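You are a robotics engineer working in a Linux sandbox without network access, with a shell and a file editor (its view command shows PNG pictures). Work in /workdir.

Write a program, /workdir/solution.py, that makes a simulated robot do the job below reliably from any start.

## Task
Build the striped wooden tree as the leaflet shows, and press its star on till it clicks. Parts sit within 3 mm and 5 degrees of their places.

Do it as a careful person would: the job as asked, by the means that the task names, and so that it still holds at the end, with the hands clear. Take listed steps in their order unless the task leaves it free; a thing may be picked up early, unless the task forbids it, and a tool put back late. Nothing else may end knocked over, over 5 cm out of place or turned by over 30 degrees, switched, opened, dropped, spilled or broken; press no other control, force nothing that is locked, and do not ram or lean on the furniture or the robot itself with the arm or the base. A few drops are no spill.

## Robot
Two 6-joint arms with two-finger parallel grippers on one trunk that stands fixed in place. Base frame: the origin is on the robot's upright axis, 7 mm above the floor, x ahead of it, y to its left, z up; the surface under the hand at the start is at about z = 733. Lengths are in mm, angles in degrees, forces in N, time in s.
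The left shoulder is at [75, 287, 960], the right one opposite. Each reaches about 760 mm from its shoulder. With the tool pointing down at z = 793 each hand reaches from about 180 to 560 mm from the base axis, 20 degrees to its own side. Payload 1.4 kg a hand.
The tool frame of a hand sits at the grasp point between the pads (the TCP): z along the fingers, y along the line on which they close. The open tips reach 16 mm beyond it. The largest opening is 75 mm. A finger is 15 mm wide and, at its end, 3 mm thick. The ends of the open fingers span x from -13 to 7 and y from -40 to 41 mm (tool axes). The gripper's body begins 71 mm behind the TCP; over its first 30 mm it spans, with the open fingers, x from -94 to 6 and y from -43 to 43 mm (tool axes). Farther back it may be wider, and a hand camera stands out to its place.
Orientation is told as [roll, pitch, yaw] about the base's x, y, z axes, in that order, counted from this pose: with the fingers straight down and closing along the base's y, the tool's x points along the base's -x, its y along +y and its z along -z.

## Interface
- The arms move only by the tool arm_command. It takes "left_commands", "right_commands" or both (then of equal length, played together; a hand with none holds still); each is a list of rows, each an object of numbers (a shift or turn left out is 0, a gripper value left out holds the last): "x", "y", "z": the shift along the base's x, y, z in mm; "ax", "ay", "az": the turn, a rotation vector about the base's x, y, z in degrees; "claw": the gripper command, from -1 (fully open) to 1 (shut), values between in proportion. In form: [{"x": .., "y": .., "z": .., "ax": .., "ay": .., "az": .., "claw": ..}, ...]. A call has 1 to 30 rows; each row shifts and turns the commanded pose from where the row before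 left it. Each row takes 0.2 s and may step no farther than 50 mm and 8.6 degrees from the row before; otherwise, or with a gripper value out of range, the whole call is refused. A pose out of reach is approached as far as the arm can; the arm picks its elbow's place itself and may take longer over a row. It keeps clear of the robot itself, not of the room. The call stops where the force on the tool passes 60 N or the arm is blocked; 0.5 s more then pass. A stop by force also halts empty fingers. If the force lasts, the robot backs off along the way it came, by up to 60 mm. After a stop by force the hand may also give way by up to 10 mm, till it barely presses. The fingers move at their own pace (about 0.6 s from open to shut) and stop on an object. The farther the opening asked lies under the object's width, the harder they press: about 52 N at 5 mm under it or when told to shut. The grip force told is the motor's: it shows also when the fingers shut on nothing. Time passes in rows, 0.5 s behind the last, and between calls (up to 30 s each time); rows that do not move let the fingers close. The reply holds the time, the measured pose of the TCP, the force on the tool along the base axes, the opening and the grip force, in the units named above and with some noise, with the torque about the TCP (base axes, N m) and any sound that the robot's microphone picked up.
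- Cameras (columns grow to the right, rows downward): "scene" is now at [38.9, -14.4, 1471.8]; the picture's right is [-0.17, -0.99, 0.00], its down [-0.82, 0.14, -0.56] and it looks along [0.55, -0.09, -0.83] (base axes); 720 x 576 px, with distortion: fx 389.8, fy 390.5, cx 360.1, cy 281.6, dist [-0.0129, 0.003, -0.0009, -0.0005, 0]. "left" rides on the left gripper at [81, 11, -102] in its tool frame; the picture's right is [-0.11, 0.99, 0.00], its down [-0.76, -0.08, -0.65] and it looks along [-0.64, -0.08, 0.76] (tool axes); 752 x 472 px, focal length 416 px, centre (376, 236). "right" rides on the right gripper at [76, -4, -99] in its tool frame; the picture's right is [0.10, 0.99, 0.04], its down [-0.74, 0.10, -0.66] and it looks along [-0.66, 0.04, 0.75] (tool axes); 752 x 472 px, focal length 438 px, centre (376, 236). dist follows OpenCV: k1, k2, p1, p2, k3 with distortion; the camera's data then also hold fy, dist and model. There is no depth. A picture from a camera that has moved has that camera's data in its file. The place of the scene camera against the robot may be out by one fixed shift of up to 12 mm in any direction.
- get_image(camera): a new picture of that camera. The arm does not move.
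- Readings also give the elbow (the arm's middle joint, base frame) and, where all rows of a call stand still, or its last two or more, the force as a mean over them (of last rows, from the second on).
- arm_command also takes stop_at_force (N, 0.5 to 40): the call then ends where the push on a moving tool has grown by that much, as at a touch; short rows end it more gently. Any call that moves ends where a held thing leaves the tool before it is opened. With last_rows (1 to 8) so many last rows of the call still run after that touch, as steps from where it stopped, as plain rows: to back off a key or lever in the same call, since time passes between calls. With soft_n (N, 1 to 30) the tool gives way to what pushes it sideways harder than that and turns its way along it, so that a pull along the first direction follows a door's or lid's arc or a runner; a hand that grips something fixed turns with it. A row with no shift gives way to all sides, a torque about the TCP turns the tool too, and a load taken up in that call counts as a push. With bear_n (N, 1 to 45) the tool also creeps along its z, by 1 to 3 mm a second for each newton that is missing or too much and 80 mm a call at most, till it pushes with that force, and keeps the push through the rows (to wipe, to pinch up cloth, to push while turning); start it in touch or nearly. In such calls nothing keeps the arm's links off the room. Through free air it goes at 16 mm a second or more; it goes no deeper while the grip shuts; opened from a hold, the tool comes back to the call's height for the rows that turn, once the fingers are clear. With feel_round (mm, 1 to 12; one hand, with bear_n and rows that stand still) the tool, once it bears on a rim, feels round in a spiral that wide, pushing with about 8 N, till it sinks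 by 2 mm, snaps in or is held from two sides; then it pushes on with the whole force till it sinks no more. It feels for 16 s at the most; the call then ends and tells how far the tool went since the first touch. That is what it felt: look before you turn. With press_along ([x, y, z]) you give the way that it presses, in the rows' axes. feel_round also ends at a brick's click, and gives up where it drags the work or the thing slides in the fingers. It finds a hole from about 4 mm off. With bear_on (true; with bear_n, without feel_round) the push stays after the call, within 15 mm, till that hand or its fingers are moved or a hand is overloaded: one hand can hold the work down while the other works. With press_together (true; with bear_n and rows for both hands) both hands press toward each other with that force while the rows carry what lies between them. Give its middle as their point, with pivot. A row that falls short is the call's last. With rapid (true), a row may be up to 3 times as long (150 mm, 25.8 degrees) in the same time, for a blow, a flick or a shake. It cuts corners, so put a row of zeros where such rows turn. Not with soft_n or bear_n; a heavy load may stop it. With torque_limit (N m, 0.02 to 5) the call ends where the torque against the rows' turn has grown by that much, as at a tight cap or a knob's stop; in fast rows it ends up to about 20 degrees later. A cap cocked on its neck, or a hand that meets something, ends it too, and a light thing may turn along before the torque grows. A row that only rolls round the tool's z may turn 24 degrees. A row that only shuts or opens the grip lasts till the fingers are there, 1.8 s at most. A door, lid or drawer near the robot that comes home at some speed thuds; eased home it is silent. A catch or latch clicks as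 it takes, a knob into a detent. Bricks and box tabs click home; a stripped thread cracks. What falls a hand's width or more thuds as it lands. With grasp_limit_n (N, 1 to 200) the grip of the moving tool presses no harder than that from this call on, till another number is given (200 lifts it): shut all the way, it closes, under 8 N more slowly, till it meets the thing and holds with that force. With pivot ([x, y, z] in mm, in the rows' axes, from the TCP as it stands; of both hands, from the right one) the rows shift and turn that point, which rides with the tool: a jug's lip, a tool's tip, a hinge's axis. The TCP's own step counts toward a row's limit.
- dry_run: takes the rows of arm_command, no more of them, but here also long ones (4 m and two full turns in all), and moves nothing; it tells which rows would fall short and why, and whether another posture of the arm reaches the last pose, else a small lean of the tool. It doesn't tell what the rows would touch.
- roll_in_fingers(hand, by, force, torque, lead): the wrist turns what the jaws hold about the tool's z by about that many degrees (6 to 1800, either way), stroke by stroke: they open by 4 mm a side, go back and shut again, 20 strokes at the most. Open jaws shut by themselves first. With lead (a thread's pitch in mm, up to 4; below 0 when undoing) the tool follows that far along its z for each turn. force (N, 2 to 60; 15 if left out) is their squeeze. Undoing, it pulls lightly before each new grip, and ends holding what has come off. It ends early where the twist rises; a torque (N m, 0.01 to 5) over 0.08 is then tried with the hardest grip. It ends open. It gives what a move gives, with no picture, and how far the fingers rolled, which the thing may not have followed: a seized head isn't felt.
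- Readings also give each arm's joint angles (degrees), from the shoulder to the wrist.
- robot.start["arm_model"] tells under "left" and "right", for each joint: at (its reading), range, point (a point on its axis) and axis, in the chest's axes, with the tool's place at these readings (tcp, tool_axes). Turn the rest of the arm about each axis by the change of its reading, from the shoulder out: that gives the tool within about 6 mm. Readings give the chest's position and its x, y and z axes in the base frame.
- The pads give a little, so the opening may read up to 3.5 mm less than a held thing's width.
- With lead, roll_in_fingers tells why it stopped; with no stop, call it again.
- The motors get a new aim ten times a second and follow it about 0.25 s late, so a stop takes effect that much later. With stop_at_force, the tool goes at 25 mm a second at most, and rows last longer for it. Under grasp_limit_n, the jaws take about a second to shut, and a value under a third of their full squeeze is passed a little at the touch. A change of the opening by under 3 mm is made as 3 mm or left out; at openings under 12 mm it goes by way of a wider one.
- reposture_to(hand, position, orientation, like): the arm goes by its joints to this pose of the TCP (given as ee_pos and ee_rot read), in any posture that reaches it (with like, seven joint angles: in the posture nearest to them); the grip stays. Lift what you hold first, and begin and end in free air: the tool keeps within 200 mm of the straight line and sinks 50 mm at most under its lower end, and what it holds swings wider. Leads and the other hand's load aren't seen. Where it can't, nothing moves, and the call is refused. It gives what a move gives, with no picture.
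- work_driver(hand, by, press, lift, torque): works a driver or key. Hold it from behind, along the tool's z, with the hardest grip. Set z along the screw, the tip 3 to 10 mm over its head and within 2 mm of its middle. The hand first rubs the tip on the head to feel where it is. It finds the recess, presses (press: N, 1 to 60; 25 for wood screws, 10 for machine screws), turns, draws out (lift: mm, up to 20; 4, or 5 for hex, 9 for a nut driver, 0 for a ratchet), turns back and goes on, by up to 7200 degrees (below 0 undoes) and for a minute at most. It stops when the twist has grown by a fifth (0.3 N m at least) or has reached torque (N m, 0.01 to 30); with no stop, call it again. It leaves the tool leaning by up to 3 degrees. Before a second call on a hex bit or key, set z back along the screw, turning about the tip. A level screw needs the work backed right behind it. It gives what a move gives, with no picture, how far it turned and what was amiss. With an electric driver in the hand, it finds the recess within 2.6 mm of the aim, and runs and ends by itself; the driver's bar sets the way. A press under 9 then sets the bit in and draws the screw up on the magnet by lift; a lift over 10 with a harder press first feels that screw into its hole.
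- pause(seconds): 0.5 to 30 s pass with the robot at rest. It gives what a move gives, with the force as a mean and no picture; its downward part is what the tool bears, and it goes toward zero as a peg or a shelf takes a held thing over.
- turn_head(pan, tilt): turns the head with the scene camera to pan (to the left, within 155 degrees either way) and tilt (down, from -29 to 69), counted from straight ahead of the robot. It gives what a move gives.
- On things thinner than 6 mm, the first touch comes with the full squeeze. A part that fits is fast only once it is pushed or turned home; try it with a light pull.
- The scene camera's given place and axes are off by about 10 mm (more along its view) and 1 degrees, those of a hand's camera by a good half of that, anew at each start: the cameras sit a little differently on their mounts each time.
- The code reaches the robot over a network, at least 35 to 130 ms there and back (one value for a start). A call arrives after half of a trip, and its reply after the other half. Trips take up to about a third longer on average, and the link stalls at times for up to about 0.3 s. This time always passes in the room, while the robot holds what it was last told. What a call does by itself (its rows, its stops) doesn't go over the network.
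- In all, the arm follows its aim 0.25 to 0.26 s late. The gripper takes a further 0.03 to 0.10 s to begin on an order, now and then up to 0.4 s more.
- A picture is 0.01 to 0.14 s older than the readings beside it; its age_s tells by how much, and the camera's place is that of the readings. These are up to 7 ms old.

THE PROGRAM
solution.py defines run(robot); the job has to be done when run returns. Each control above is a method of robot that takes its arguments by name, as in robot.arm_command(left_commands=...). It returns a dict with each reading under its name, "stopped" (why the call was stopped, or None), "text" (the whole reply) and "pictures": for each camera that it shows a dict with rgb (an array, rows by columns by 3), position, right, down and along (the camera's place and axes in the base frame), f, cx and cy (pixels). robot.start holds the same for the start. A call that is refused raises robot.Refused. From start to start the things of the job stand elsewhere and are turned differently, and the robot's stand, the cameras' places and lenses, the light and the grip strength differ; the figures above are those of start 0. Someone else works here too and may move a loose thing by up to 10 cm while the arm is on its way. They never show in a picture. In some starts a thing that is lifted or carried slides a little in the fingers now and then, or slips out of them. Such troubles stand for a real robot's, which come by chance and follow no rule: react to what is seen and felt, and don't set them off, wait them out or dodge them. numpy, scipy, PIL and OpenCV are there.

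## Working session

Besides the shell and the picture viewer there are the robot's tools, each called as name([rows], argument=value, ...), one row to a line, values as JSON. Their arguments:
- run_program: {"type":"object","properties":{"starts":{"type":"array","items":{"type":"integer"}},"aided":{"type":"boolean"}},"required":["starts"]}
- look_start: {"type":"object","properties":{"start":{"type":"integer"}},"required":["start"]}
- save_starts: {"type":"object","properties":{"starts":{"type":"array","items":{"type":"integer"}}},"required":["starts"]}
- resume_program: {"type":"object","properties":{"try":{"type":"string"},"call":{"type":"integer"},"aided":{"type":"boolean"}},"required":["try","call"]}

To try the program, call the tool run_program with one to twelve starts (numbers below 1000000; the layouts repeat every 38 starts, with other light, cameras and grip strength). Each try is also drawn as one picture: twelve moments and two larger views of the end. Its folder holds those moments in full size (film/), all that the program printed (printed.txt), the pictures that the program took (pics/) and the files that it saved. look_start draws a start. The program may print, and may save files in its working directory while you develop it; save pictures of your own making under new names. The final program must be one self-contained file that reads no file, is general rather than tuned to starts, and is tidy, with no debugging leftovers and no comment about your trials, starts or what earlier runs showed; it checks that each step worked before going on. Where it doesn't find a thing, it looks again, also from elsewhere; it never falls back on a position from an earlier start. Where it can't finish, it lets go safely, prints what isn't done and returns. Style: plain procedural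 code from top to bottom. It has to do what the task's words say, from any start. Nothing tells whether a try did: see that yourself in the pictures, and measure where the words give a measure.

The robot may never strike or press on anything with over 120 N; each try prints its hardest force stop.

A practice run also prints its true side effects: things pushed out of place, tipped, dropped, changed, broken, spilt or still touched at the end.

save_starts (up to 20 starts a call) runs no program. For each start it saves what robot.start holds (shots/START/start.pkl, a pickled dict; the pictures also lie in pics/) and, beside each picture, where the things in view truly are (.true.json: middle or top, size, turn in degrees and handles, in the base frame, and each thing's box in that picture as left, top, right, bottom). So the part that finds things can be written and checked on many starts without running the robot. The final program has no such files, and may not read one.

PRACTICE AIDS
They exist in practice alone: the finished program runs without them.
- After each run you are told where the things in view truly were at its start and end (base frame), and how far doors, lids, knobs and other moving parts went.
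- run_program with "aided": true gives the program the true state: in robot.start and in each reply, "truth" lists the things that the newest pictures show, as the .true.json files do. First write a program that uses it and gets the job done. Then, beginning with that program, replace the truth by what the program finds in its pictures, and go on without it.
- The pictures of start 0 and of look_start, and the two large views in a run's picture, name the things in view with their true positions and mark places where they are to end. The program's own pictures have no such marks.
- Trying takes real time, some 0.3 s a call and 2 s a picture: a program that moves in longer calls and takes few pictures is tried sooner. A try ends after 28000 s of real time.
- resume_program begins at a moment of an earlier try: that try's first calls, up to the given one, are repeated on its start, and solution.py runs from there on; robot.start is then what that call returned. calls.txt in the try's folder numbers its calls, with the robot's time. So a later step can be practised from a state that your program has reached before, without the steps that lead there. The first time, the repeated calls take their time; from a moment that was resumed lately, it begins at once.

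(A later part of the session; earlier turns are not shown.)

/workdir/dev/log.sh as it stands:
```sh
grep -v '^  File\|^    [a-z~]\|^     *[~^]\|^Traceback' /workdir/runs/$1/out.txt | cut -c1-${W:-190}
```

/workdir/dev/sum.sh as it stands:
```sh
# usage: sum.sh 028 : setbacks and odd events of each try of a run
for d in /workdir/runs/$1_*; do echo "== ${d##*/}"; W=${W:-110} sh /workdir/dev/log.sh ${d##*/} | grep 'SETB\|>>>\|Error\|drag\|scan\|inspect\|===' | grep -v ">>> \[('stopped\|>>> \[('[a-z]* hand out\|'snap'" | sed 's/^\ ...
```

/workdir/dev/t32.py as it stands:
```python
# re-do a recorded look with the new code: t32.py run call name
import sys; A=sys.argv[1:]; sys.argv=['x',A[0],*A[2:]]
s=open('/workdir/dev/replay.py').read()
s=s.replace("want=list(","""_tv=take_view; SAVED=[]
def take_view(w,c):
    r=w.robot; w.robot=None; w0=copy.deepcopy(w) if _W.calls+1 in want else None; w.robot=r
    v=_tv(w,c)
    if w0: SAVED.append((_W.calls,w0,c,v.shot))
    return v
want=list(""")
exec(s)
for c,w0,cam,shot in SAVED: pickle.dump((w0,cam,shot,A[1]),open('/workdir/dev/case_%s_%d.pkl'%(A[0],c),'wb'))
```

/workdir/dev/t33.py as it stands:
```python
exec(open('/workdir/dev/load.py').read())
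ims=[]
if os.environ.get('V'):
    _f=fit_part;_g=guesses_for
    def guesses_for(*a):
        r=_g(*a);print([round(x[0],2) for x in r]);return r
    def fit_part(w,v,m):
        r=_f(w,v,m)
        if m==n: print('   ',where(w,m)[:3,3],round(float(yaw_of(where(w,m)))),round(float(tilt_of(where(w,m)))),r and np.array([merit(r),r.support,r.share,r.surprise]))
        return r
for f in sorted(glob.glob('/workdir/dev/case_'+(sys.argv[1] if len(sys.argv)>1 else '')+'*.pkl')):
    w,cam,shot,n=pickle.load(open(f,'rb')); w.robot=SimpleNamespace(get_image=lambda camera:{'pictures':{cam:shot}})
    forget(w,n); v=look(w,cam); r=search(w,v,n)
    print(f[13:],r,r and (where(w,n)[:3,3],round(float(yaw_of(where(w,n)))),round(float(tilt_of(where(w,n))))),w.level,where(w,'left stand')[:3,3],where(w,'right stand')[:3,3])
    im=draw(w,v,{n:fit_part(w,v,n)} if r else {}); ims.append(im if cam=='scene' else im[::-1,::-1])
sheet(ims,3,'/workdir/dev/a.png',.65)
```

run_program(starts=[343,347,348,349,350,351,352,353,354,355,356,357])

```text
start 343: the program ran to its end; ended at 563 s after 288 calls; force stops 0; side effects: none; picture: runs/040_start343/film.png
truly, at the start (base frame, mm): tree foot middle [393.0, -89.0, 838.0], turned 158.0 degrees; tree trunk middle [248.0, -69.0, 753.0], turned 133.0 degrees; green tree slat middle [329.0, 116.0, 749.0], turned -90.0 degrees; red tree slat middle [261.0, -318.0, 749.0], turned 1.0 degrees; teal tree slat middle [456.0, -386.0, 749.0], turned -71.0 degrees; orange tree slat middle [207.0, 100.0, 749.0], turned -84.0 degrees; cream tree slat middle [478.0, 183.0, 747.0], turned -82.0 degrees; purple tree slat middle [227.0, -426.0, 749.0], turned 152.0 degrees; blue tree slat middle [278.0, 162.0, 749.0],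 turned 117.0 degrees; pink tree slat middle [311.0, -208.0, 749.0], turned 45.0 degrees; tree star middle [252.0, -167.0, 772.0], turned 91.0 degrees; tree parts board middle [323.0, -89.0, 742.0], turned -89.0 degrees; tree leaflet middle [632.0, -56.0, 867.0], turned -94.0 degrees
truly, at the end (base frame, mm): tree foot middle [394.0, -88.0, 838.0], turned 160.0 degrees; green tree slat middle [394.0, -88.0, 796.0], turned -20.0 degrees; red tree slat middle [394.0, -87.0, 813.0], turned 160.0 degrees; teal tree slat middle [394.0, -88.0, 830.0], turned -20.0 degrees; orange tree slat middle [394.0, -88.0, 847.0], turned 160.0 degrees; cream tree slat middle [521.0, 100.0, 743.0], turned -77.0 degrees; purple tree slat middle [227.0, -426.0, 749.0], turned 152.0 degrees; blue tree slat middle [278.0, 162.0, 749.0], turned 117.0 degrees; pink tree slat middle [311.0, -208.0, 749.0], turned 45.0 degrees; tree star middle [252.0, -167.0, 772.0], turned 91.0 degrees; painted t-shirt middle [496.0, 480.0, 766.0], its own corners (two of the hem, then the upper outer ends) [[575.0, 484.0, 736.0], [503.0, 476.0, 736.0], [447.0, 578.0, 736.0], [551.0, 403.0, 736.0]], the middle of its top edge [413.0, 502.0, 740.0], 20% lying open
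Not done; not on the tree: cream, purple, blue, pink, star

start 347: the program ran to its end; ended at 447 s after 214 calls; force stops 0; side effects: none; picture: runs/040_start347/film.png
truly, at the start (base frame, mm): tree foot middle [515.0, -63.0, 850.0], turned 22.0 degrees; tree trunk middle [490.0, 81.0, 763.0], turned -145.0 degrees; green tree slat middle [376.0, -227.0, 759.0], turned -169.0 degrees; red tree slat middle [510.0, 262.0, 759.0], turned -103.0 degrees; teal tree slat middle [585.0, -292.0, 759.0], turned -165.0 degrees; orange tree slat middle [377.0, 250.0, 759.0], turned -100.0 degrees; cream tree slat middle [582.0, 198.0, 759.0], turned -56.0 degrees; purple tree slat middle [528.0, -195.0, 759.0], turned -27.0 degrees; blue tree slat middle [329.0, 275.0, 759.0], turned 70.0 degrees; pink tree slat middle [310.0, -345.0, 759.0], turned 0.0 degrees; tree star middle [363.0, -84.0, 783.0], turned 86.0 degrees; tree parts board middle [450.0, 6.0, 752.0], turned -94.0 degrees
truly, at the end (base frame, mm): tree foot middle [403.0, 168.0, 857.0], turned 2.0 degrees; tree trunk middle [433.0, 87.0, 766.0], turned -143.0 degrees; green tree slat middle [376.0, -227.0, 759.0], turned -169.0 degrees; red tree slat middle [511.0, 262.0, 759.0], turned -103.0 degrees; teal tree slat middle [585.0, -292.0, 759.0], turned -165.0 degrees; orange tree slat middle [377.0, 250.0, 759.0], turned -100.0 degrees; cream tree slat middle [582.0, 198.0, 759.0], turned -56.0 degrees; purple tree slat middle [528.0, -195.0, 759.0], turned -27.0 degrees; blue tree slat middle [329.0, 275.0, 759.0], turned 70.0 degrees; pink tree slat middle [310.0, -345.0, 759.0], turned 0.0 degrees; tree star middle [363.0, -84.0, 783.0], turned 86.0 degrees
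Not done; not on the tree: trunk, green, red, teal, orange, cream, purple, blue, pink, star

start 348: the program ran to its end; ended at 815 s after 468 calls; force stops 0; side effects: none; picture: runs/040_start348/film.png
truly, at the start (base frame, mm): tree foot middle [435.0, -3.0, 856.0], turned 140.0 degrees; tree trunk middle [332.0, -17.0, 766.0], turned 36.0 degrees; green tree slat middle [444.0, 246.0, 762.0], turned 91.0 degrees; red tree slat middle [308.0, -353.0, 762.0], turned 78.0 degrees; teal tree slat middle [459.0, -180.0, 762.0], turned -46.0 degrees; orange tree slat middle [332.0, 198.0, 762.0], turned 168.0 degrees; cream tree slat middle [551.0, 247.0, 762.0], turned -117.0 degrees; purple tree slat middle [323.0, -103.0, 762.0], turned -115.0 degrees; blue tree slat middle [303.0, 279.0, 762.0], turned -142.0 degrees; pink tree slat middle [195.0, -133.0, 762.0], turned -105.0 degrees; tree star middle [263.0, -76.0, 786.0], turned 76.0 degrees; tree parts board middle [368.0, 1.0, 754.0], turned -104.0 degrees; tree leaflet middle [654.0, -92.0, 880.0], turned -102.0 degrees
truly, at the end (base frame, mm): tree foot middle [308.0, 91.0, 856.0], turned -180.0 degrees; tree trunk middle [308.0, 91.0, 790.0], turned 0.0 degrees; green tree slat middle [308.0, 91.0, 812.0], turned -179.0 degrees; red tree slat middle [308.0, 91.0, 829.0], turned -180.0 degrees; teal tree slat middle [308.0, 91.0, 847.0], turned 1.0 degrees; orange tree slat middle [308.0, 91.0, 865.0], turned -180.0 degrees; cream tree slat middle [308.0, 91.0, 883.0], turned -180.0 degrees; purple tree slat middle [308.0, 91.0, 901.0], turned 0.0 degrees; blue tree slat middle [308.0, 91.0, 919.0], turned -180.0 degrees; pink tree slat middle [308.0, 91.0, 937.0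], turned -180.0 degrees; tree star middle [308.0, 91.0, 981.0], turned 0.0 degrees
The tree is built and its star has clicked on.

start 349: the program ran to its end; ended at 891 s after 528 calls; force stops 0; side effects: none; picture: runs/040_start349/film.png
truly, at the start (base frame, mm): tree foot middle [490.0, 79.0, 838.0], turned 46.0 degrees; tree trunk middle [366.0, 143.0, 753.0], turned -9.0 degrees; green tree slat middle [460.0, 258.0, 749.0], turned -80.0 degrees; red tree slat middle [571.0, -262.0, 749.0], turned -27.0 degrees; teal tree slat middle [348.0, -117.0, 749.0], turned -34.0 degrees; orange tree slat middle [284.0, 59.0, 749.0], turned -79.0 degrees; cream tree slat middle [521.0, 264.0, 749.0], turned 105.0 degrees; purple tree slat middle [536.0, -131.0, 749.0], turned -69.0 degrees; blue tree slat middle [289.0, 238.0, 749.0], turned -105.0 degrees; pink tree slat middle [539.0, -57.0, 749.0], turned 76.0 degrees; tree star middle [338.0, -45.0, 772.0], turned 108.0 degrees; tree parts board middle [427.0, 39.0, 742.0], turned -86.0 degrees; tree leaflet middle [730.0, 92.0, 867.0], turned -79.0 degrees
truly, at the end (base frame, mm): tree foot middle [433.0, 59.0, 838.0], turned 36.0 degrees; tree trunk middle [433.0, 59.0, 775.0], turned -144.0 degrees; green tree slat middle [433.0, 59.0, 796.0], turned 35.0 degrees; red tree slat middle [433.0, 59.0, 813.0], turned 36.0 degrees; teal tree slat middle [433.0, 59.0, 830.0], turned 36.0 degrees; orange tree slat middle [433.0, 59.0, 847.0], turned 36.0 degrees; cream tree slat middle [433.0, 59.0, 864.0], turned -144.0 degrees; purple tree slat middle [433.0, 59.0, 881.0], turned 36.0 degrees; blue tree slat middle [433.0, 59.0, 898.0], turned -144.0 degrees; pink tree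 slat middle [433.0, 59.0, 915.0], turned 36.0 degrees; tree star middle [433.0, 59.0, 957.0], turned -143.0 degrees
The tree is built and its star has clicked on.

start 350: the program ran to its end; ended at 804 s after 471 calls; force stops 0; side effects: none; picture: runs/040_start350/film.png
truly, at the start (base frame, mm): tree foot middle [564.0, -46.0, 836.0], turned -76.0 degrees; tree trunk middle [385.0, -45.0, 752.0], turned 150.0 degrees; green tree slat middle [435.0, 219.0, 749.0], turned -3.0 degrees; red tree slat middle [361.0, -236.0, 749.0], turned -108.0 degrees; teal tree slat middle [624.0, -344.0, 749.0], turned -42.0 degrees; orange tree slat middle [290.0, 170.0, 749.0], turned 90.0 degrees; cream tree slat middle [540.0, 269.0, 749.0], turned -66.0 degrees; purple tree slat middle [386.0, -369.0, 749.0], turned 54.0 degrees; blue tree slat middle [552.0, 184.0, 749.0], turned -10.0 degrees; pink tree slat middle [401.0, -251.0, 749.0], turned 104.0 degrees; tree star middle [404.0, -103.0, 772.0], turned 101.0 degrees; tree parts board middle [458.0, -26.0, 742.0], turned -80.0 degrees; painted t-shirt middle [556.0, 570.0, 766.0], its own corners (two of the hem, then the upper outer ends) [[634.0, 586.0, 736.0], [564.0, 567.0, 736.0], [493.0, 660.0, 736.0], [622.0, 502.0, 736.0]], the middle of its top edge [470.0, 580.0, 740.0], 20% lying open
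truly, at the end (base frame, mm): tree foot middle [392.0, 56.0, 836.0], turned 2.0 degrees; tree trunk middle [392.0, 56.0, 774.0], turned -178.0 degrees; green tree slat middle [392.0, 56.0, 795.0], turned 2.0 degrees; red tree slat middle [392.0, 56.0, 811.0], turned -178.0 degrees; teal tree slat middle [392.0, 56.0, 828.0], turned 1.0 degrees; orange tree slat middle [392.0, 56.0, 845.0], turned -178.0 degrees; cream tree slat middle [392.0, 56.0, 862.0], turned 1.0 degrees; purple tree slat middle [392.0, 56.0, 878.0], turned 2.0 degrees; blue tree slat middle [392.0, 56.0, 895.0], turned 2.0 degrees; pink tree slat middle [392.0, 56.0, 912.0], turned 1.0 degrees; tree star middle [392.0, 56.0, 953.0], turned 1.0 degrees; painted t-shirt middle [556.0, 570.0, 766.0], its own corners (two of the hem, then the upper outer ends) [[634.0, 586.0, 736.0], [564.0, 567.0, 736.0], [493.0, 660.0, 736.0], [622.0, 502.0, 736.0]], the middle of its top edge [470.0, 580.0, 740.0], 20% lying open
truly, parts that move: white gift mailer left inner wall turns from 90 (shut) to 0 (open) degrees: 0 at the start, 0 to 0 on the way, 0 at the end
The tree is built and its star has clicked on.

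start 351: the program ran to its end; ended at 931 s after 542 calls; force stops 0; side effects: none; picture: runs/040_start351/film.png
truly, at the start (base frame, mm): tree foot middle [471.0, 87.0, 843.0], turned 55.0 degrees; tree trunk middle [338.0, 121.0, 754.0], turned -98.0 degrees; green tree slat middle [482.0, -72.0, 750.0], turned 164.0 degrees; red tree slat middle [429.0, 256.0, 750.0], turned 127.0 degrees; teal tree slat middle [537.0, -205.0, 750.0], turned 109.0 degrees; orange tree slat middle [277.0, 256.0, 750.0], turned 123.0 degrees; cream tree slat middle [522.0, 305.0, 750.0], turned -74.0 degrees; purple tree slat middle [364.0, -307.0, 750.0], turned 147.0 degrees; blue tree slat middle [345.0, 328.0, 750.0], turned 100.0 degrees; pink tree slat middle [445.0, -200.0, 750.0], turned -126.0 degrees; tree star middle [344.0, -65.0, 775.0], turned 111.0 degrees; tree parts board middle [424.0, 56.0, 743.0], turned -82.0 degrees
truly, at the end (base frame, mm): tree foot middle [412.0, 53.0, 843.0], turned 36.0 degrees; tree trunk middle [412.0, 53.0, 778.0], turned 36.0 degrees; green tree slat middle [412.0, 53.0, 799.0], turned -144.0 degrees; red tree slat middle [412.0, 53.0, 817.0], turned 36.0 degrees; teal tree slat middle [412.0, 53.0, 834.0], turned -143.0 degrees; orange tree slat middle [412.0, 53.0, 852.0], turned 36.0 degrees; cream tree slat middle [412.0, 53.0, 869.0], turned 37.0 degrees; purple tree slat middle [412.0, 53.0, 887.0], turned -144.0 degrees; blue tree slat middle [412.0, 53.0, 904.0], turned 37.0 degrees; pink tree slat middle [412.0, 53.0, 922.0], turned -143.0 degrees; tree star middle [412.0, 53.0, 965.0], turned 36.0 degrees
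The tree is built and its star has clicked on.

start 352: the program ran to its end; ended at 868 s after 478 calls; force stops 0; side effects: none; picture: runs/040_start352/film.png
truly, at the start (base frame, mm): tree foot middle [246.0, -31.0, 841.0], turned -7.0 degrees; tree trunk middle [312.0, 43.0, 753.0], turned 167.0 degrees; green tree slat middle [407.0, 200.0, 749.0], turned 95.0 degrees; red tree slat middle [211.0, -372.0, 749.0], turned -88.0 degrees; teal tree slat middle [465.0, -305.0, 749.0], turned 141.0 degrees; orange tree slat middle [229.0, 90.0, 749.0], turned 72.0 degrees; cream tree slat middle [458.0, 116.0, 749.0], turned -121.0 degrees; purple tree slat middle [486.0, -237.0, 749.0], turned 46.0 degrees; blue tree slat middle [250.0, 219.0, 749.0], turned -108.0 degrees; pink tree slat middle [285.0, -255.0, 749.0], turned -106.0 degrees; tree star middle [279.0, -147.0, 773.0], turned 86.0 degrees; tree parts board middle [352.0, -65.0, 741.0], turned -93.0 degrees; tree leaflet middle [661.0, 2.0, 867.0], turned -96.0 degrees
truly, at the end (base frame, mm): tree foot middle [246.0, -31.0, 841.0], turned -8.0 degrees; tree trunk middle [245.0, -32.0, 776.0], turned 172.0 degrees; green tree slat middle [245.0, -32.0, 797.0], turned -8.0 degrees; red tree slat middle [245.0, -32.0, 815.0], turned -7.0 degrees; teal tree slat middle [245.0, -32.0, 832.0], turned 173.0 degrees; orange tree slat middle [245.0, -32.0, 850.0], turned -8.0 degrees; cream tree slat middle [245.0, -32.0, 867.0], turned -8.0 degrees; purple tree slat middle [245.0, -32.0, 885.0], turned -8.0 degrees; blue tree slat middle [245.0, -32.0, 902.0], turned -8.0 degrees; pink tree slat middle [245.0, -32.0, 920.0], turned 172.0 degrees; tree star middle [246.0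, -31.0, 963.0], turned -8.0 degrees; painted t-shirt middle [568.0, 494.0, 766.0], its own corners (two of the hem, then the upper outer ends) [[647.0, 494.0, 736.0], [575.0, 490.0, 735.0], [525.0, 595.0, 735.0], [618.0, 414.0, 735.0]], the middle of its top edge [486.0, 521.0, 739.0], 20% lying open
The tree is built and its star has clicked on.

start 353: the program ran to its end; ended at 801 s after 440 calls; force stops 0; side effects: none; picture: runs/040_start353/film.png
truly, at the start (base frame, mm): tree foot middle [442.0, -127.0, 858.0], turned 5.0 degrees; tree trunk middle [284.0, -173.0, 768.0], turned -137.0 degrees; green tree slat middle [431.0, 112.0, 764.0], turned -115.0 degrees; red tree slat middle [297.0, -319.0, 764.0], turned -117.0 degrees; teal tree slat middle [454.0, -433.0, 764.0], turned 72.0 degrees; orange tree slat middle [263.0, 47.0, 764.0], turned -92.0 degrees; cream tree slat middle [518.0, 31.0, 764.0], turned -64.0 degrees; purple tree slat middle [434.0, -239.0, 764.0], turned -126.0 degrees; blue tree slat middle [281.0, 182.0, 764.0], turned -82.0 degrees; pink tree slat middle [358.0, -418.0, 764.0], turned -136.0 degrees; tree star middle [268.0, -242.0, 789.0], turned 74.0 degrees; tree parts board middle [354.0, -155.0, 757.0], turned -101.0 degrees; tree leaflet middle [682.0, -190.0, 882.0], turned -104.0 degrees
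truly, at the end (base frame, mm): tree foot middle [355.0, -23.0, 858.0], turned -25.0 degrees; tree trunk middle [355.0, -23.0, 792.0], turned -26.0 degrees; green tree slat middle [356.0, -23.0, 814.0], turned -26.0 degrees; red tree slat middle [356.0, -23.0, 832.0], turned 155.0 degrees; teal tree slat middle [355.0, -23.0, 849.0], turned -25.0 degrees; orange tree slat middle [355.0, -23.0, 867.0], turned -25.0 degrees; cream tree slat middle [355.0, -23.0, 885.0], turned -25.0 degrees; purple tree slat middle [355.0, -23.0, 903.0], turned -25.0 degrees; blue tree slat middle [355.0, -23.0, 921.0], turned -25.0 degrees; pink tree slat middle [355.0, -23.0, 939.0], turned 155.0 degrees; tree star middle [355.0, -23.0, 982.0], turned -25.0 degrees; tree parts board middle [354.0, -155.0, 757.0], turned -101.0 degrees
The tree is built and its star has clicked on.

start 354: the program ran to its end; ended at 1247 s after 716 calls; force stops 0; side effects: none; picture: runs/040_start354/film.png
truly, at the start (base frame, mm): tree foot middle [406.0, 160.0, 845.0], turned -71.0 degrees; tree trunk middle [349.0, 0.0, 760.0], turned -4.0 degrees; green tree slat middle [308.0, 328.0, 756.0], turned -78.0 degrees; red tree slat middle [540.0, -161.0, 756.0], turned -71.0 degrees; teal tree slat middle [377.0, -76.0, 756.0], turned 178.0 degrees; orange tree slat middle [202.0, 326.0, 756.0], turned 127.0 degrees; cream tree slat middle [366.0, 373.0, 756.0], turned 85.0 degrees; purple tree slat middle [492.0, -205.0, 756.0], turned -42.0 degrees; blue tree slat middle [206.0, 199.0, 756.0], turned 78.0 degrees; pink tree slat middle [388.0, -147.0, 756.0], turned -132.0 degrees; tree star middle [311.0, -19.0, 779.0], turned 103.0 degrees; tree parts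 board middle [368.0, 91.0, 749.0], turned -77.0 degrees; painted t-shirt middle [419.0, 687.0, 774.0], its own corners (two of the hem, then the upper outer ends) [[496.0, 709.0, 744.0], [427.0, 685.0, 743.0], [350.0, 773.0, 743.0], [490.0, 624.0, 743.0]], the middle of its top edge [333.0, 691.0, 747.0], 20% lying open
truly, at the end (base frame, mm): tree foot middle [389.0, 120.0, 845.0], turned 37.0 degrees; tree trunk middle [388.0, 120.0, 783.0], turned -143.0 degrees; green tree slat middle [388.0, 120.0, 803.0], turned 37.0 degrees; red tree slat middle [388.0, 120.0, 820.0], turned 37.0 degrees; teal tree slat middle [388.0, 120.0, 837.0], turned -143.0 degrees; orange tree slat middle [388.0, 120.0, 854.0], turned 37.0 degrees; cream tree slat middle [388.0, 120.0, 871.0], turned -143.0 degrees; purple tree slat middle [388.0, 120.0, 888.0], turned 37.0 degrees; blue tree slat middle [388.0, 120.0, 905.0], turned -143.0 degrees; pink tree slat middle [388.0, 120.0, 922.0], turned -143.0 degrees; tree star middle [389.0, 120.0, 963.0], turned -142.0 degrees; painted t-shirt middle [419.0, 687.0, 774.0], its own corners (two of the hem, then the upper outer ends) [[496.0, 709.0, 744.0], [427.0, 685.0, 743.0], [350.0, 773.0, 743.0], [490.0, 624.0, 743.0]], the middle of its top edge [333.0, 691.0, 747.0], 20% lying open
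The tree is built and its star has clicked on.

start 355: the program ran to its end; ended at 834 s after 497 calls; force stops 0; side effects: none; picture: runs/040_start355/film.png
truly, at the start (base frame, mm): tree foot middle [477.0, -56.0, 845.0], turned 179.0 degrees; tree trunk middle [347.0, -47.0, 755.0], turned -74.0 degrees; green tree slat middle [478.0, 217.0, 752.0], turned -67.0 degrees; red tree slat middle [495.0, -346.0, 752.0], turned -72.0 degrees; teal tree slat middle [487.0, -182.0, 752.0], turned 14.0 degrees; orange tree slat middle [317.0, 253.0, 752.0], turned -102.0 degrees; cream tree slat middle [564.0, 118.0, 752.0], turned -106.0 degrees; purple tree slat middle [309.0, -343.0, 752.0], turned -91.0 degrees; blue tree slat middle [411.0, 178.0, 752.0], turned 59.0 degrees; pink tree slat middle [302.0, -129.0, 752.0], turned -137.0 degrees; tree star middle [350.0, -163.0, 776.0], turned -94.0 degrees
truly, at the end (base frame, mm): tree foot middle [349.0, 55.0, 845.0], turned -179.0 degrees; green tree slat middle [349.0, 55.0, 801.0], turned 2.0 degrees; red tree slat middle [349.0, 55.0, 819.0], turned 2.0 degrees; teal tree slat middle [349.0, 55.0, 836.0], turned 1.0 degrees; orange tree slat middle [349.0, 55.0, 854.0], turned -178.0 degrees; cream tree slat middle [349.0, 55.0, 872.0], turned -179.0 degrees; purple tree slat middle [349.0, 55.0, 890.0], turned 2.0 degrees; blue tree slat middle [349.0, 55.0, 908.0], turned -179.0 degrees; pink tree slat middle [349.0, 55.0, 925.0], turned 2.0 degrees; tree star middle [349.0, 55.0, 969.0], turned 3.0 degrees
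The tree is built and its star has clicked on.

start 356: the program ran to its end; ended at 814 s after 467 calls; force stops 0; side effects: none; picture: runs/040_start356/film.png
truly, at the start (base frame, mm): tree foot middle [565.0, -37.0, 853.0], turned 21.0 degrees; tree trunk middle [397.0, -79.0, 764.0], turned -163.0 degrees; green tree slat middle [520.0, -369.0, 760.0], turned 165.0 degrees; red tree slat middle [529.0, 204.0, 760.0], turned 44.0 degrees; teal tree slat middle [393.0, -350.0, 760.0], turned -113.0 degrees; orange tree slat middle [368.0, 103.0, 760.0], turned -107.0 degrees; cream tree slat middle [633.0, 159.0, 760.0], turned 24.0 degrees; purple tree slat middle [334.0, -112.0, 760.0], turned 77.0 degrees; blue tree slat middle [377.0, 208.0, 760.0], turned 15.0 degrees; pink tree slat middle [612.0, -270.0, 760.0], turned -143.0 degrees; tree star middle [387.0, -194.0, 785.0], turned -84.0 degrees; tree parts board middle [486.0, -79.0, 753.0], turned -92.0 degrees
truly, at the end (base frame, mm): tree foot middle [459.0, 17.0, 853.0], turned 6.0 degrees; green tree slat middle [458.0, 17.0, 809.0], turned -174.0 degrees; red tree slat middle [458.0, 17.0, 827.0], turned 6.0 degrees; teal tree slat middle [458.0, 17.0, 844.0], turned -174.0 degrees; orange tree slat middle [459.0, 17.0, 862.0], turned 6.0 degrees; cream tree slat middle [458.0, 17.0, 880.0], turned 6.0 degrees; purple tree slat middle [459.0, 17.0, 897.0], turned 6.0 degrees; blue tree slat middle [459.0, 17.0, 915.0], turned 6.0 degrees; pink tree slat middle [459.0, 17.0, 933.0], turned -174.0 degrees; tree star middle [459.0, 17.0, 976.0], turned 6.0 degrees
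The tree is built and its star has clicked on.

start 357: the program ran to its end; ended at 956 s after 530 calls; force stops 0; side effects: none; picture: runs/040_start357/film.png
truly, at the start (base frame, mm): tree foot middle [548.0, 45.0, 845.0], turned -71.0 degrees; tree trunk middle [455.0, 44.0, 757.0], turned -74.0 degrees; green tree slat middle [372.0, 345.0, 753.0], turned 61.0 degrees; red tree slat middle [403.0, -176.0, 753.0], turned -68.0 degrees; teal tree slat middle [468.0, -139.0, 753.0], turned 92.0 degrees; orange tree slat middle [335.0, 154.0, 753.0], turned 76.0 degrees; cream tree slat middle [592.0, 257.0, 753.0], turned 100.0 degrees; purple tree slat middle [329.0, -174.0, 753.0], turned 180.0 degrees; blue tree slat middle [443.0, 281.0, 753.0], turned 36.0 degrees; pink tree slat middle [485.0, -340.0, 753.0], turned -113.0 degrees; tree star middle [351.0, -65.0, 777.0], turned 78.0 degrees; tree parts board middle [451.0, 14.0, 746.0], turned -102.0 degrees
truly, at the end (base frame, mm): tree foot middle [436.0, 124.0, 845.0], turned 0.0 degrees; tree trunk middle [435.0, 124.0, 780.0], turned -180.0 degrees; green tree slat middle [435.0, 124.0, 801.0], turned 0.0 degrees; red tree slat middle [435.0, 124.0, 819.0], turned 0.0 degrees; teal tree slat middle [435.0, 124.0, 836.0], turned -180.0 degrees; orange tree slat middle [435.0, 124.0, 854.0], turned -180.0 degrees; cream tree slat middle [435.0, 124.0, 871.0], turned -180.0 degrees; purple tree slat middle [435.0, 124.0, 888.0], turned -180.0 degrees; blue tree slat middle [436.0, 124.0, 906.0], turned 0.0 degrees; pink tree slat middle [436.0, 124.0, 923.0], turned -180.0 degrees; tree star middle [436.0, 124.0, 966.0], turned 180.0 degrees
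The tree is built and its star has clicked on.
```

```bash
cd /workdir && N=8 W=90 sh dev/sum.sh 040; W=130 sh dev/log.sh 040_start343 | awk '$1>=262 && $1<=276' | grep -v 'Trying\|fingers' | head -24; echo; W=130 sh dev/log.sh 040_start347 | awk '$1>=28 && $1<=110' | grep -v 'Trying\|fingers\|slid' | head -70
```

```text
== 040_start343
 271 ! the cream part is not where it was
 274 drag cream
 274 ! the cream part lies where it can't be taken
 275 drag cream
 275 ! the cream part lies where it can't be taken
 276 drag cream
 276 ! the cream part lies where it can't be taken
 277 drag cream
== 040_start347
  69 ! the trunk part lies elsewhere than was thought
  72 drag trunk
 107 ! the foot part is not where it was
 109 scan foot
 142 ! the foot part can't be found
 144 scan foot
 178 ! the foot part can't be found
 180 scan foot
== 040_start348
== 040_start349
  90 >>> [('heard', 'thud')]
 156 ! the green part does not come in line with the post
 317 ! the cream part lies elsewhere than was thought
== 040_start350
== 040_start351
  82 >>> [('heard', 'thud')]
 104 ! stopped in row 5 (right hand): the held thing left the tool
 123 ! stopped in row 8 (left hand): the held thing left the tool
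 268 ! stopped in row 9 (left hand): the held thing left the tool
 508 ! the star part did not go onto the post
== 040_start352
  37 ! the trunk part lies elsewhere than was thought
== 040_start353
== 040_start354
  93 >>> [('heard', 'thud')]
 129 ! the green part did not go onto the post
 148 ! the green part did not go onto the post
 167 ! the green part did not go onto the post
 219 ! the green part did not go onto the post
 243 ! the green part did not go onto the post
 258 ! the green part did not go onto the post
 489 ! the cream part did not go onto the post
== 040_start355
 306 ! the cream part did not go onto the post
 341 ! the purple part lies elsewhere than was thought
== 040_start356
  86 ! the foot is not where it was
== 040_start357
 225 ! stopped in row 10 (left hand): the held thing left the tool
 265 ! stopped in row 6 (left hand): the held thing left the tool
 264   481 look scene 11  
 264   481 make_way cream
 264   481  move cream
 264   481   approach left cream
 267   489    look left 2  
 271   495    look left 1 !cream:0.04/5 
 271   495    search left cream False 
 271   495    forget cream
 271   495    SETBACK the cream part is not where it was
 274   502 look scene 10  
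 274   502 search scene cream True (array([522.7, 395.1, 740.3]), 172, 6)
 274   502 make_way cream
 274   502  move cream
 274   502  drag cream
 274   502  SETBACK the cream part lies where it can't be taken
 275   502 look scene 11  
 275   502 make_way cream
 275   502  move cream
 275   502  drag cream
 275   502  SETBACK the cream part lies where it can't be taken
 276   502 look scene 11  
 276   502 make_way cream
 276   502  move cream
 276   502  drag cream

  29    56  look right 7  
  31    60 look scene 11  
  31    60 move foot
  31    60  approach left foot
  34    76   look left 6  
  37    80   look left 0  
  39    83   look left 0  
  41    86   settled left True [-0.6  0.5  1.2  1.3 -0.6  1.2]
  44    89  look left 0  
  44    89  put_down left foot
  47    94   look left 0  
  58   109   settled foot False [ 1.7 -2.8  5.2 -0.2  0.5 -1. ]
  58   109   let_go left foot
  63   120 look scene 11  
  63   120 approach left trunk
  66   126  look left 7  
  69   131  look left 6 !trunk:0.02/0 
  69   131  search left trunk True (array([457.4,  17.3, 759.8]), 166, 90)
  69   131  SETBACK the trunk part lies elsewhere than was thought
  72   142 look scene 11  
  72   142 make_way trunk
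  72   142  move trunk
  72   142  drag trunk
  72   142  move foot
  72   142   approach right foot
  75   161    look right 6  
  78   166    look right 1  
  80   169    look right 2  
  83   172    settled right True [ 0.9 -0.2 -1.   1.4 -0.2 -0.2]
  86   176   look right 0  
  86   176   put_down right foot
  88   179    look right 0  
  99   194    settled foot False [17.7 19.2 28.   0.6 -0.7  2.7]
  99   194    let_go right foot
 104   205 look scene 9 !foot:0.44/1 !trunk:0.08/0 
 104   205 search scene foot False 
 104   205 search scene trunk True (array([436.6,  89.7, 749.1]), 36, 0)
 104   205 move foot
 104   205  approach left foot
 107   222   look left 5 !foot:0.14/2 
 107   222   search left foot False 
 107   222   forget foot
 107   222   SETBACK the foot part is not where it was
 109   230 look scene 10 !foot:0.41/3 
 109   230 search scene foot False 
 109   230 search scene foot False 
 109   230 scan foot
```

```bash
cd /workdir && python dev/replay.py 040_start343 267 271 274 && cp dev/a.png dev/b.png && python dev/replay.py 040_start347 63 66 69 72 88 104
```

```text
(no output)
```

View /workdir/dev/b.png

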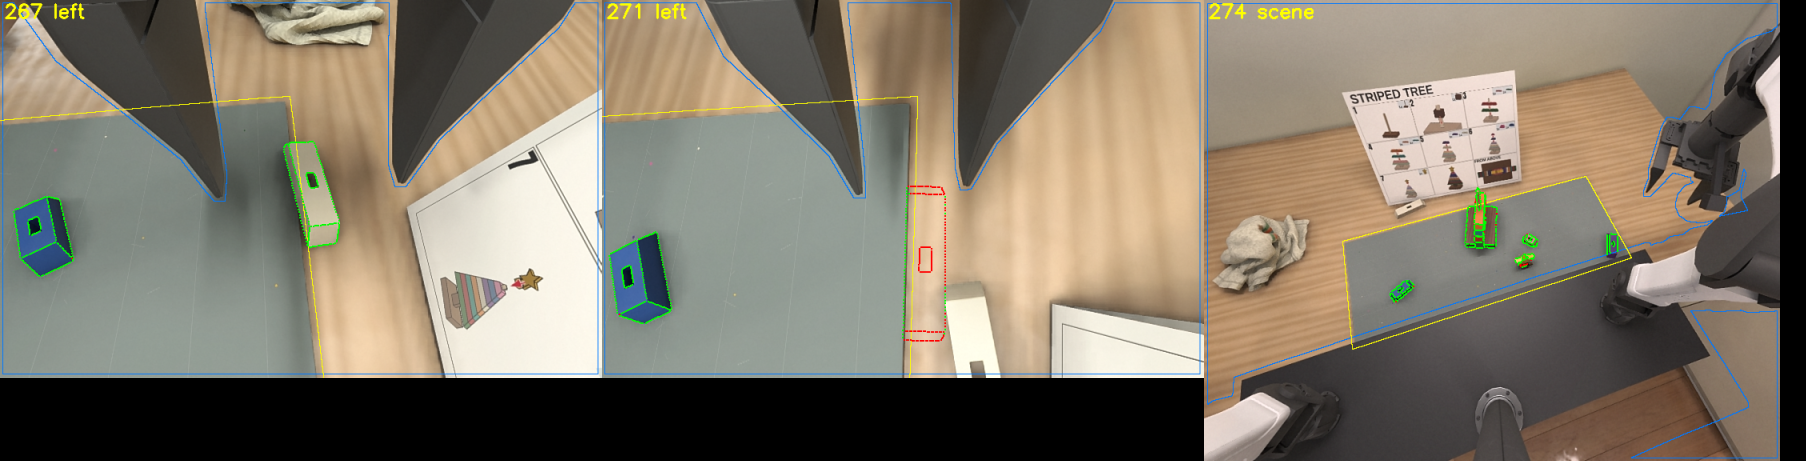

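View /workdir/dev/a.png

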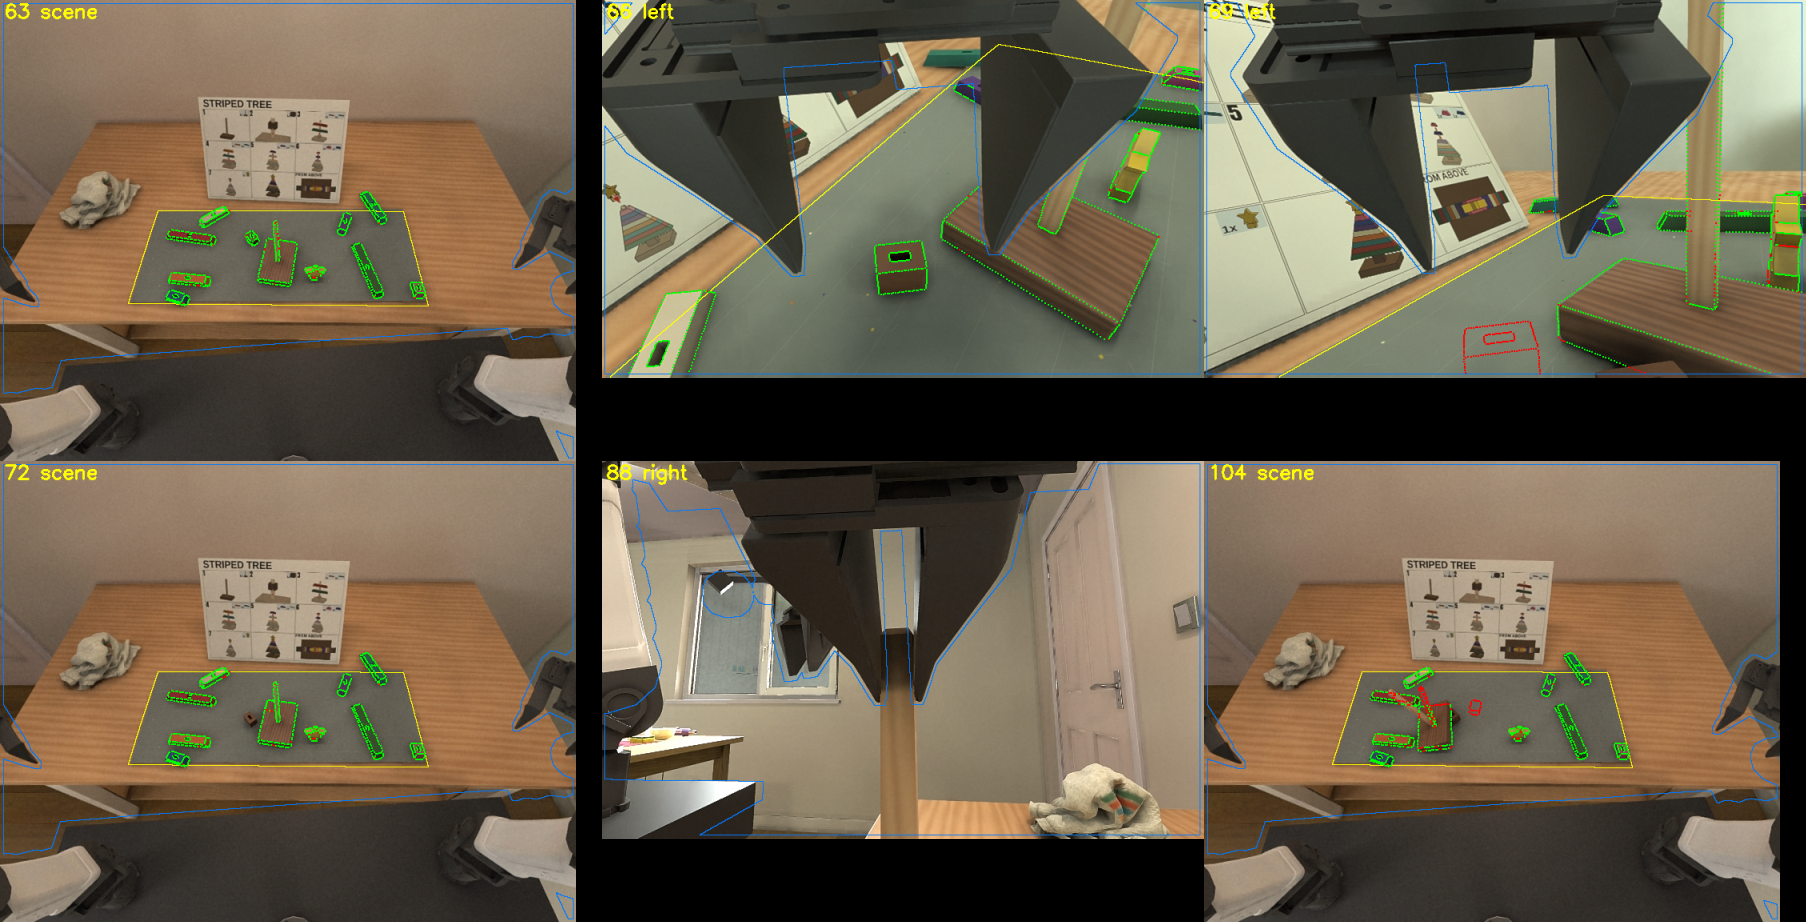

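```bash
cd /workdir && (python dev/t32.py 040_start343 cream 264 271 274 & python dev/t32.py 040_start347 trunk 63 69 72; wait); V=1 python dev/t33.py 040_start343_274 | cut -c1-110; V=1 python dev/t33.py 040_start347_69 | cut -c1-110; grep -B3 'held thing left' runs/0[234]*/out.txt | grep -c 'put_down.*foot'; grep -h -c 'put_down.*foot' runs/0[234]*/out.txt | paste -sd+ | bc; W=120 sh dev/log.sh 040_start354 | awk '$1>=86 && $1<=94' | grep -v 'Trying'
```

```text
[0.46, 0.45, 0.45, 0.45, 0.45, 0.45, 0.45, 0.44, 0.44]
    [550.12   7.58 740.09] 90 0 [0.53 0.49 1.   0.46]
    [513.97 384.9  751.48] 170 90 [0.72 0.73 1.   2.48]
    [564.36 115.63 751.48] -90 90 [0.71 0.68 1.   3.58]
    [523.66 394.92 740.09] 170 0 [0.73 0.71 1.   2.58]
    [538.15   5.91 751.48] 90 90 [0.51 0.4  1.   4.66]
    [550.83   9.9  756.89] 90 180 [0.55 0.48 1.   0.71]
    [558.09 112.9  756.89] 90 180 [0.68 0.62 1.   0.28]
    [511.44 384.97 751.48] 170 90 [0.67 0.66 1.   1.97]
    [556.37  10.55 751.48] -90 90 [0.58 0.48 1.   4.41]
case_040_start343_274.pkl True (array([522.74, 394.96, 740.19]), 172, 6) 740.0918242045983 [ 3.37  6.26 -2.88]
    [522.74 394.96 740.19] 172 6 [0.71 0.66 1.   0.31]
[0.25, 0.25]
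    [459.55  17.21 759.89] 165 90 [0.85 0.92 1.   0.38]
    [459.55  17.21 759.89] 165 90 [0.59 0.71 1.   0.68]
    [465.94  41.08 759.89] -15 90 [0.82 0.88 1.   0.35]
    [465.94  41.08 759.89] -15 90 [0.59 0.71 1.   0.57]
case_040_start347_69.pkl True (array([457.43,  17.32, 759.82]), 166, 90) 748.3318379958991 [-8.2   1.17  0.76]
    [457.43  17.32 759.82] 166 90 [0.85 0.92 1.   0.28]
1
  86   162   look right 7 trunk:1.00/4 inhand [12.1  0.1 29.4] post [-0.1  0.8  7.1 -0.9 -2.5 -0. ]
  86   162  dip left trunk
  89   165  look left 10 trunk:0.98/0 inhand [11.9  0.1 29.5] post [ -1.2   0.6 -10.6   1.   -0.5  -0.3]
  90   165  look right 7 trunk:0.90/3 inhand [12.1  0.1 29.4] post [ -0.7   0.4 -10.7   1.   -0.4  -0.4]
  90   165  lead_down left trunk
  91   168   slid [ 0.5 -0.4  0.8 -0.3 -0.3  0.2] F [-0.8, -0.1, 0.4]
  92   171   slid [ 0.1 -0.4 22.3  0.2 -1.7 -0.3] F [-3.4, -0.5, 15.4]
  92   171  let_go left trunk
  93   172    >>> [('heard', 'thud')]
  93   172   fingers 42 42.6 0.0
  94   175  forget trunkbash: bc: command not found
```

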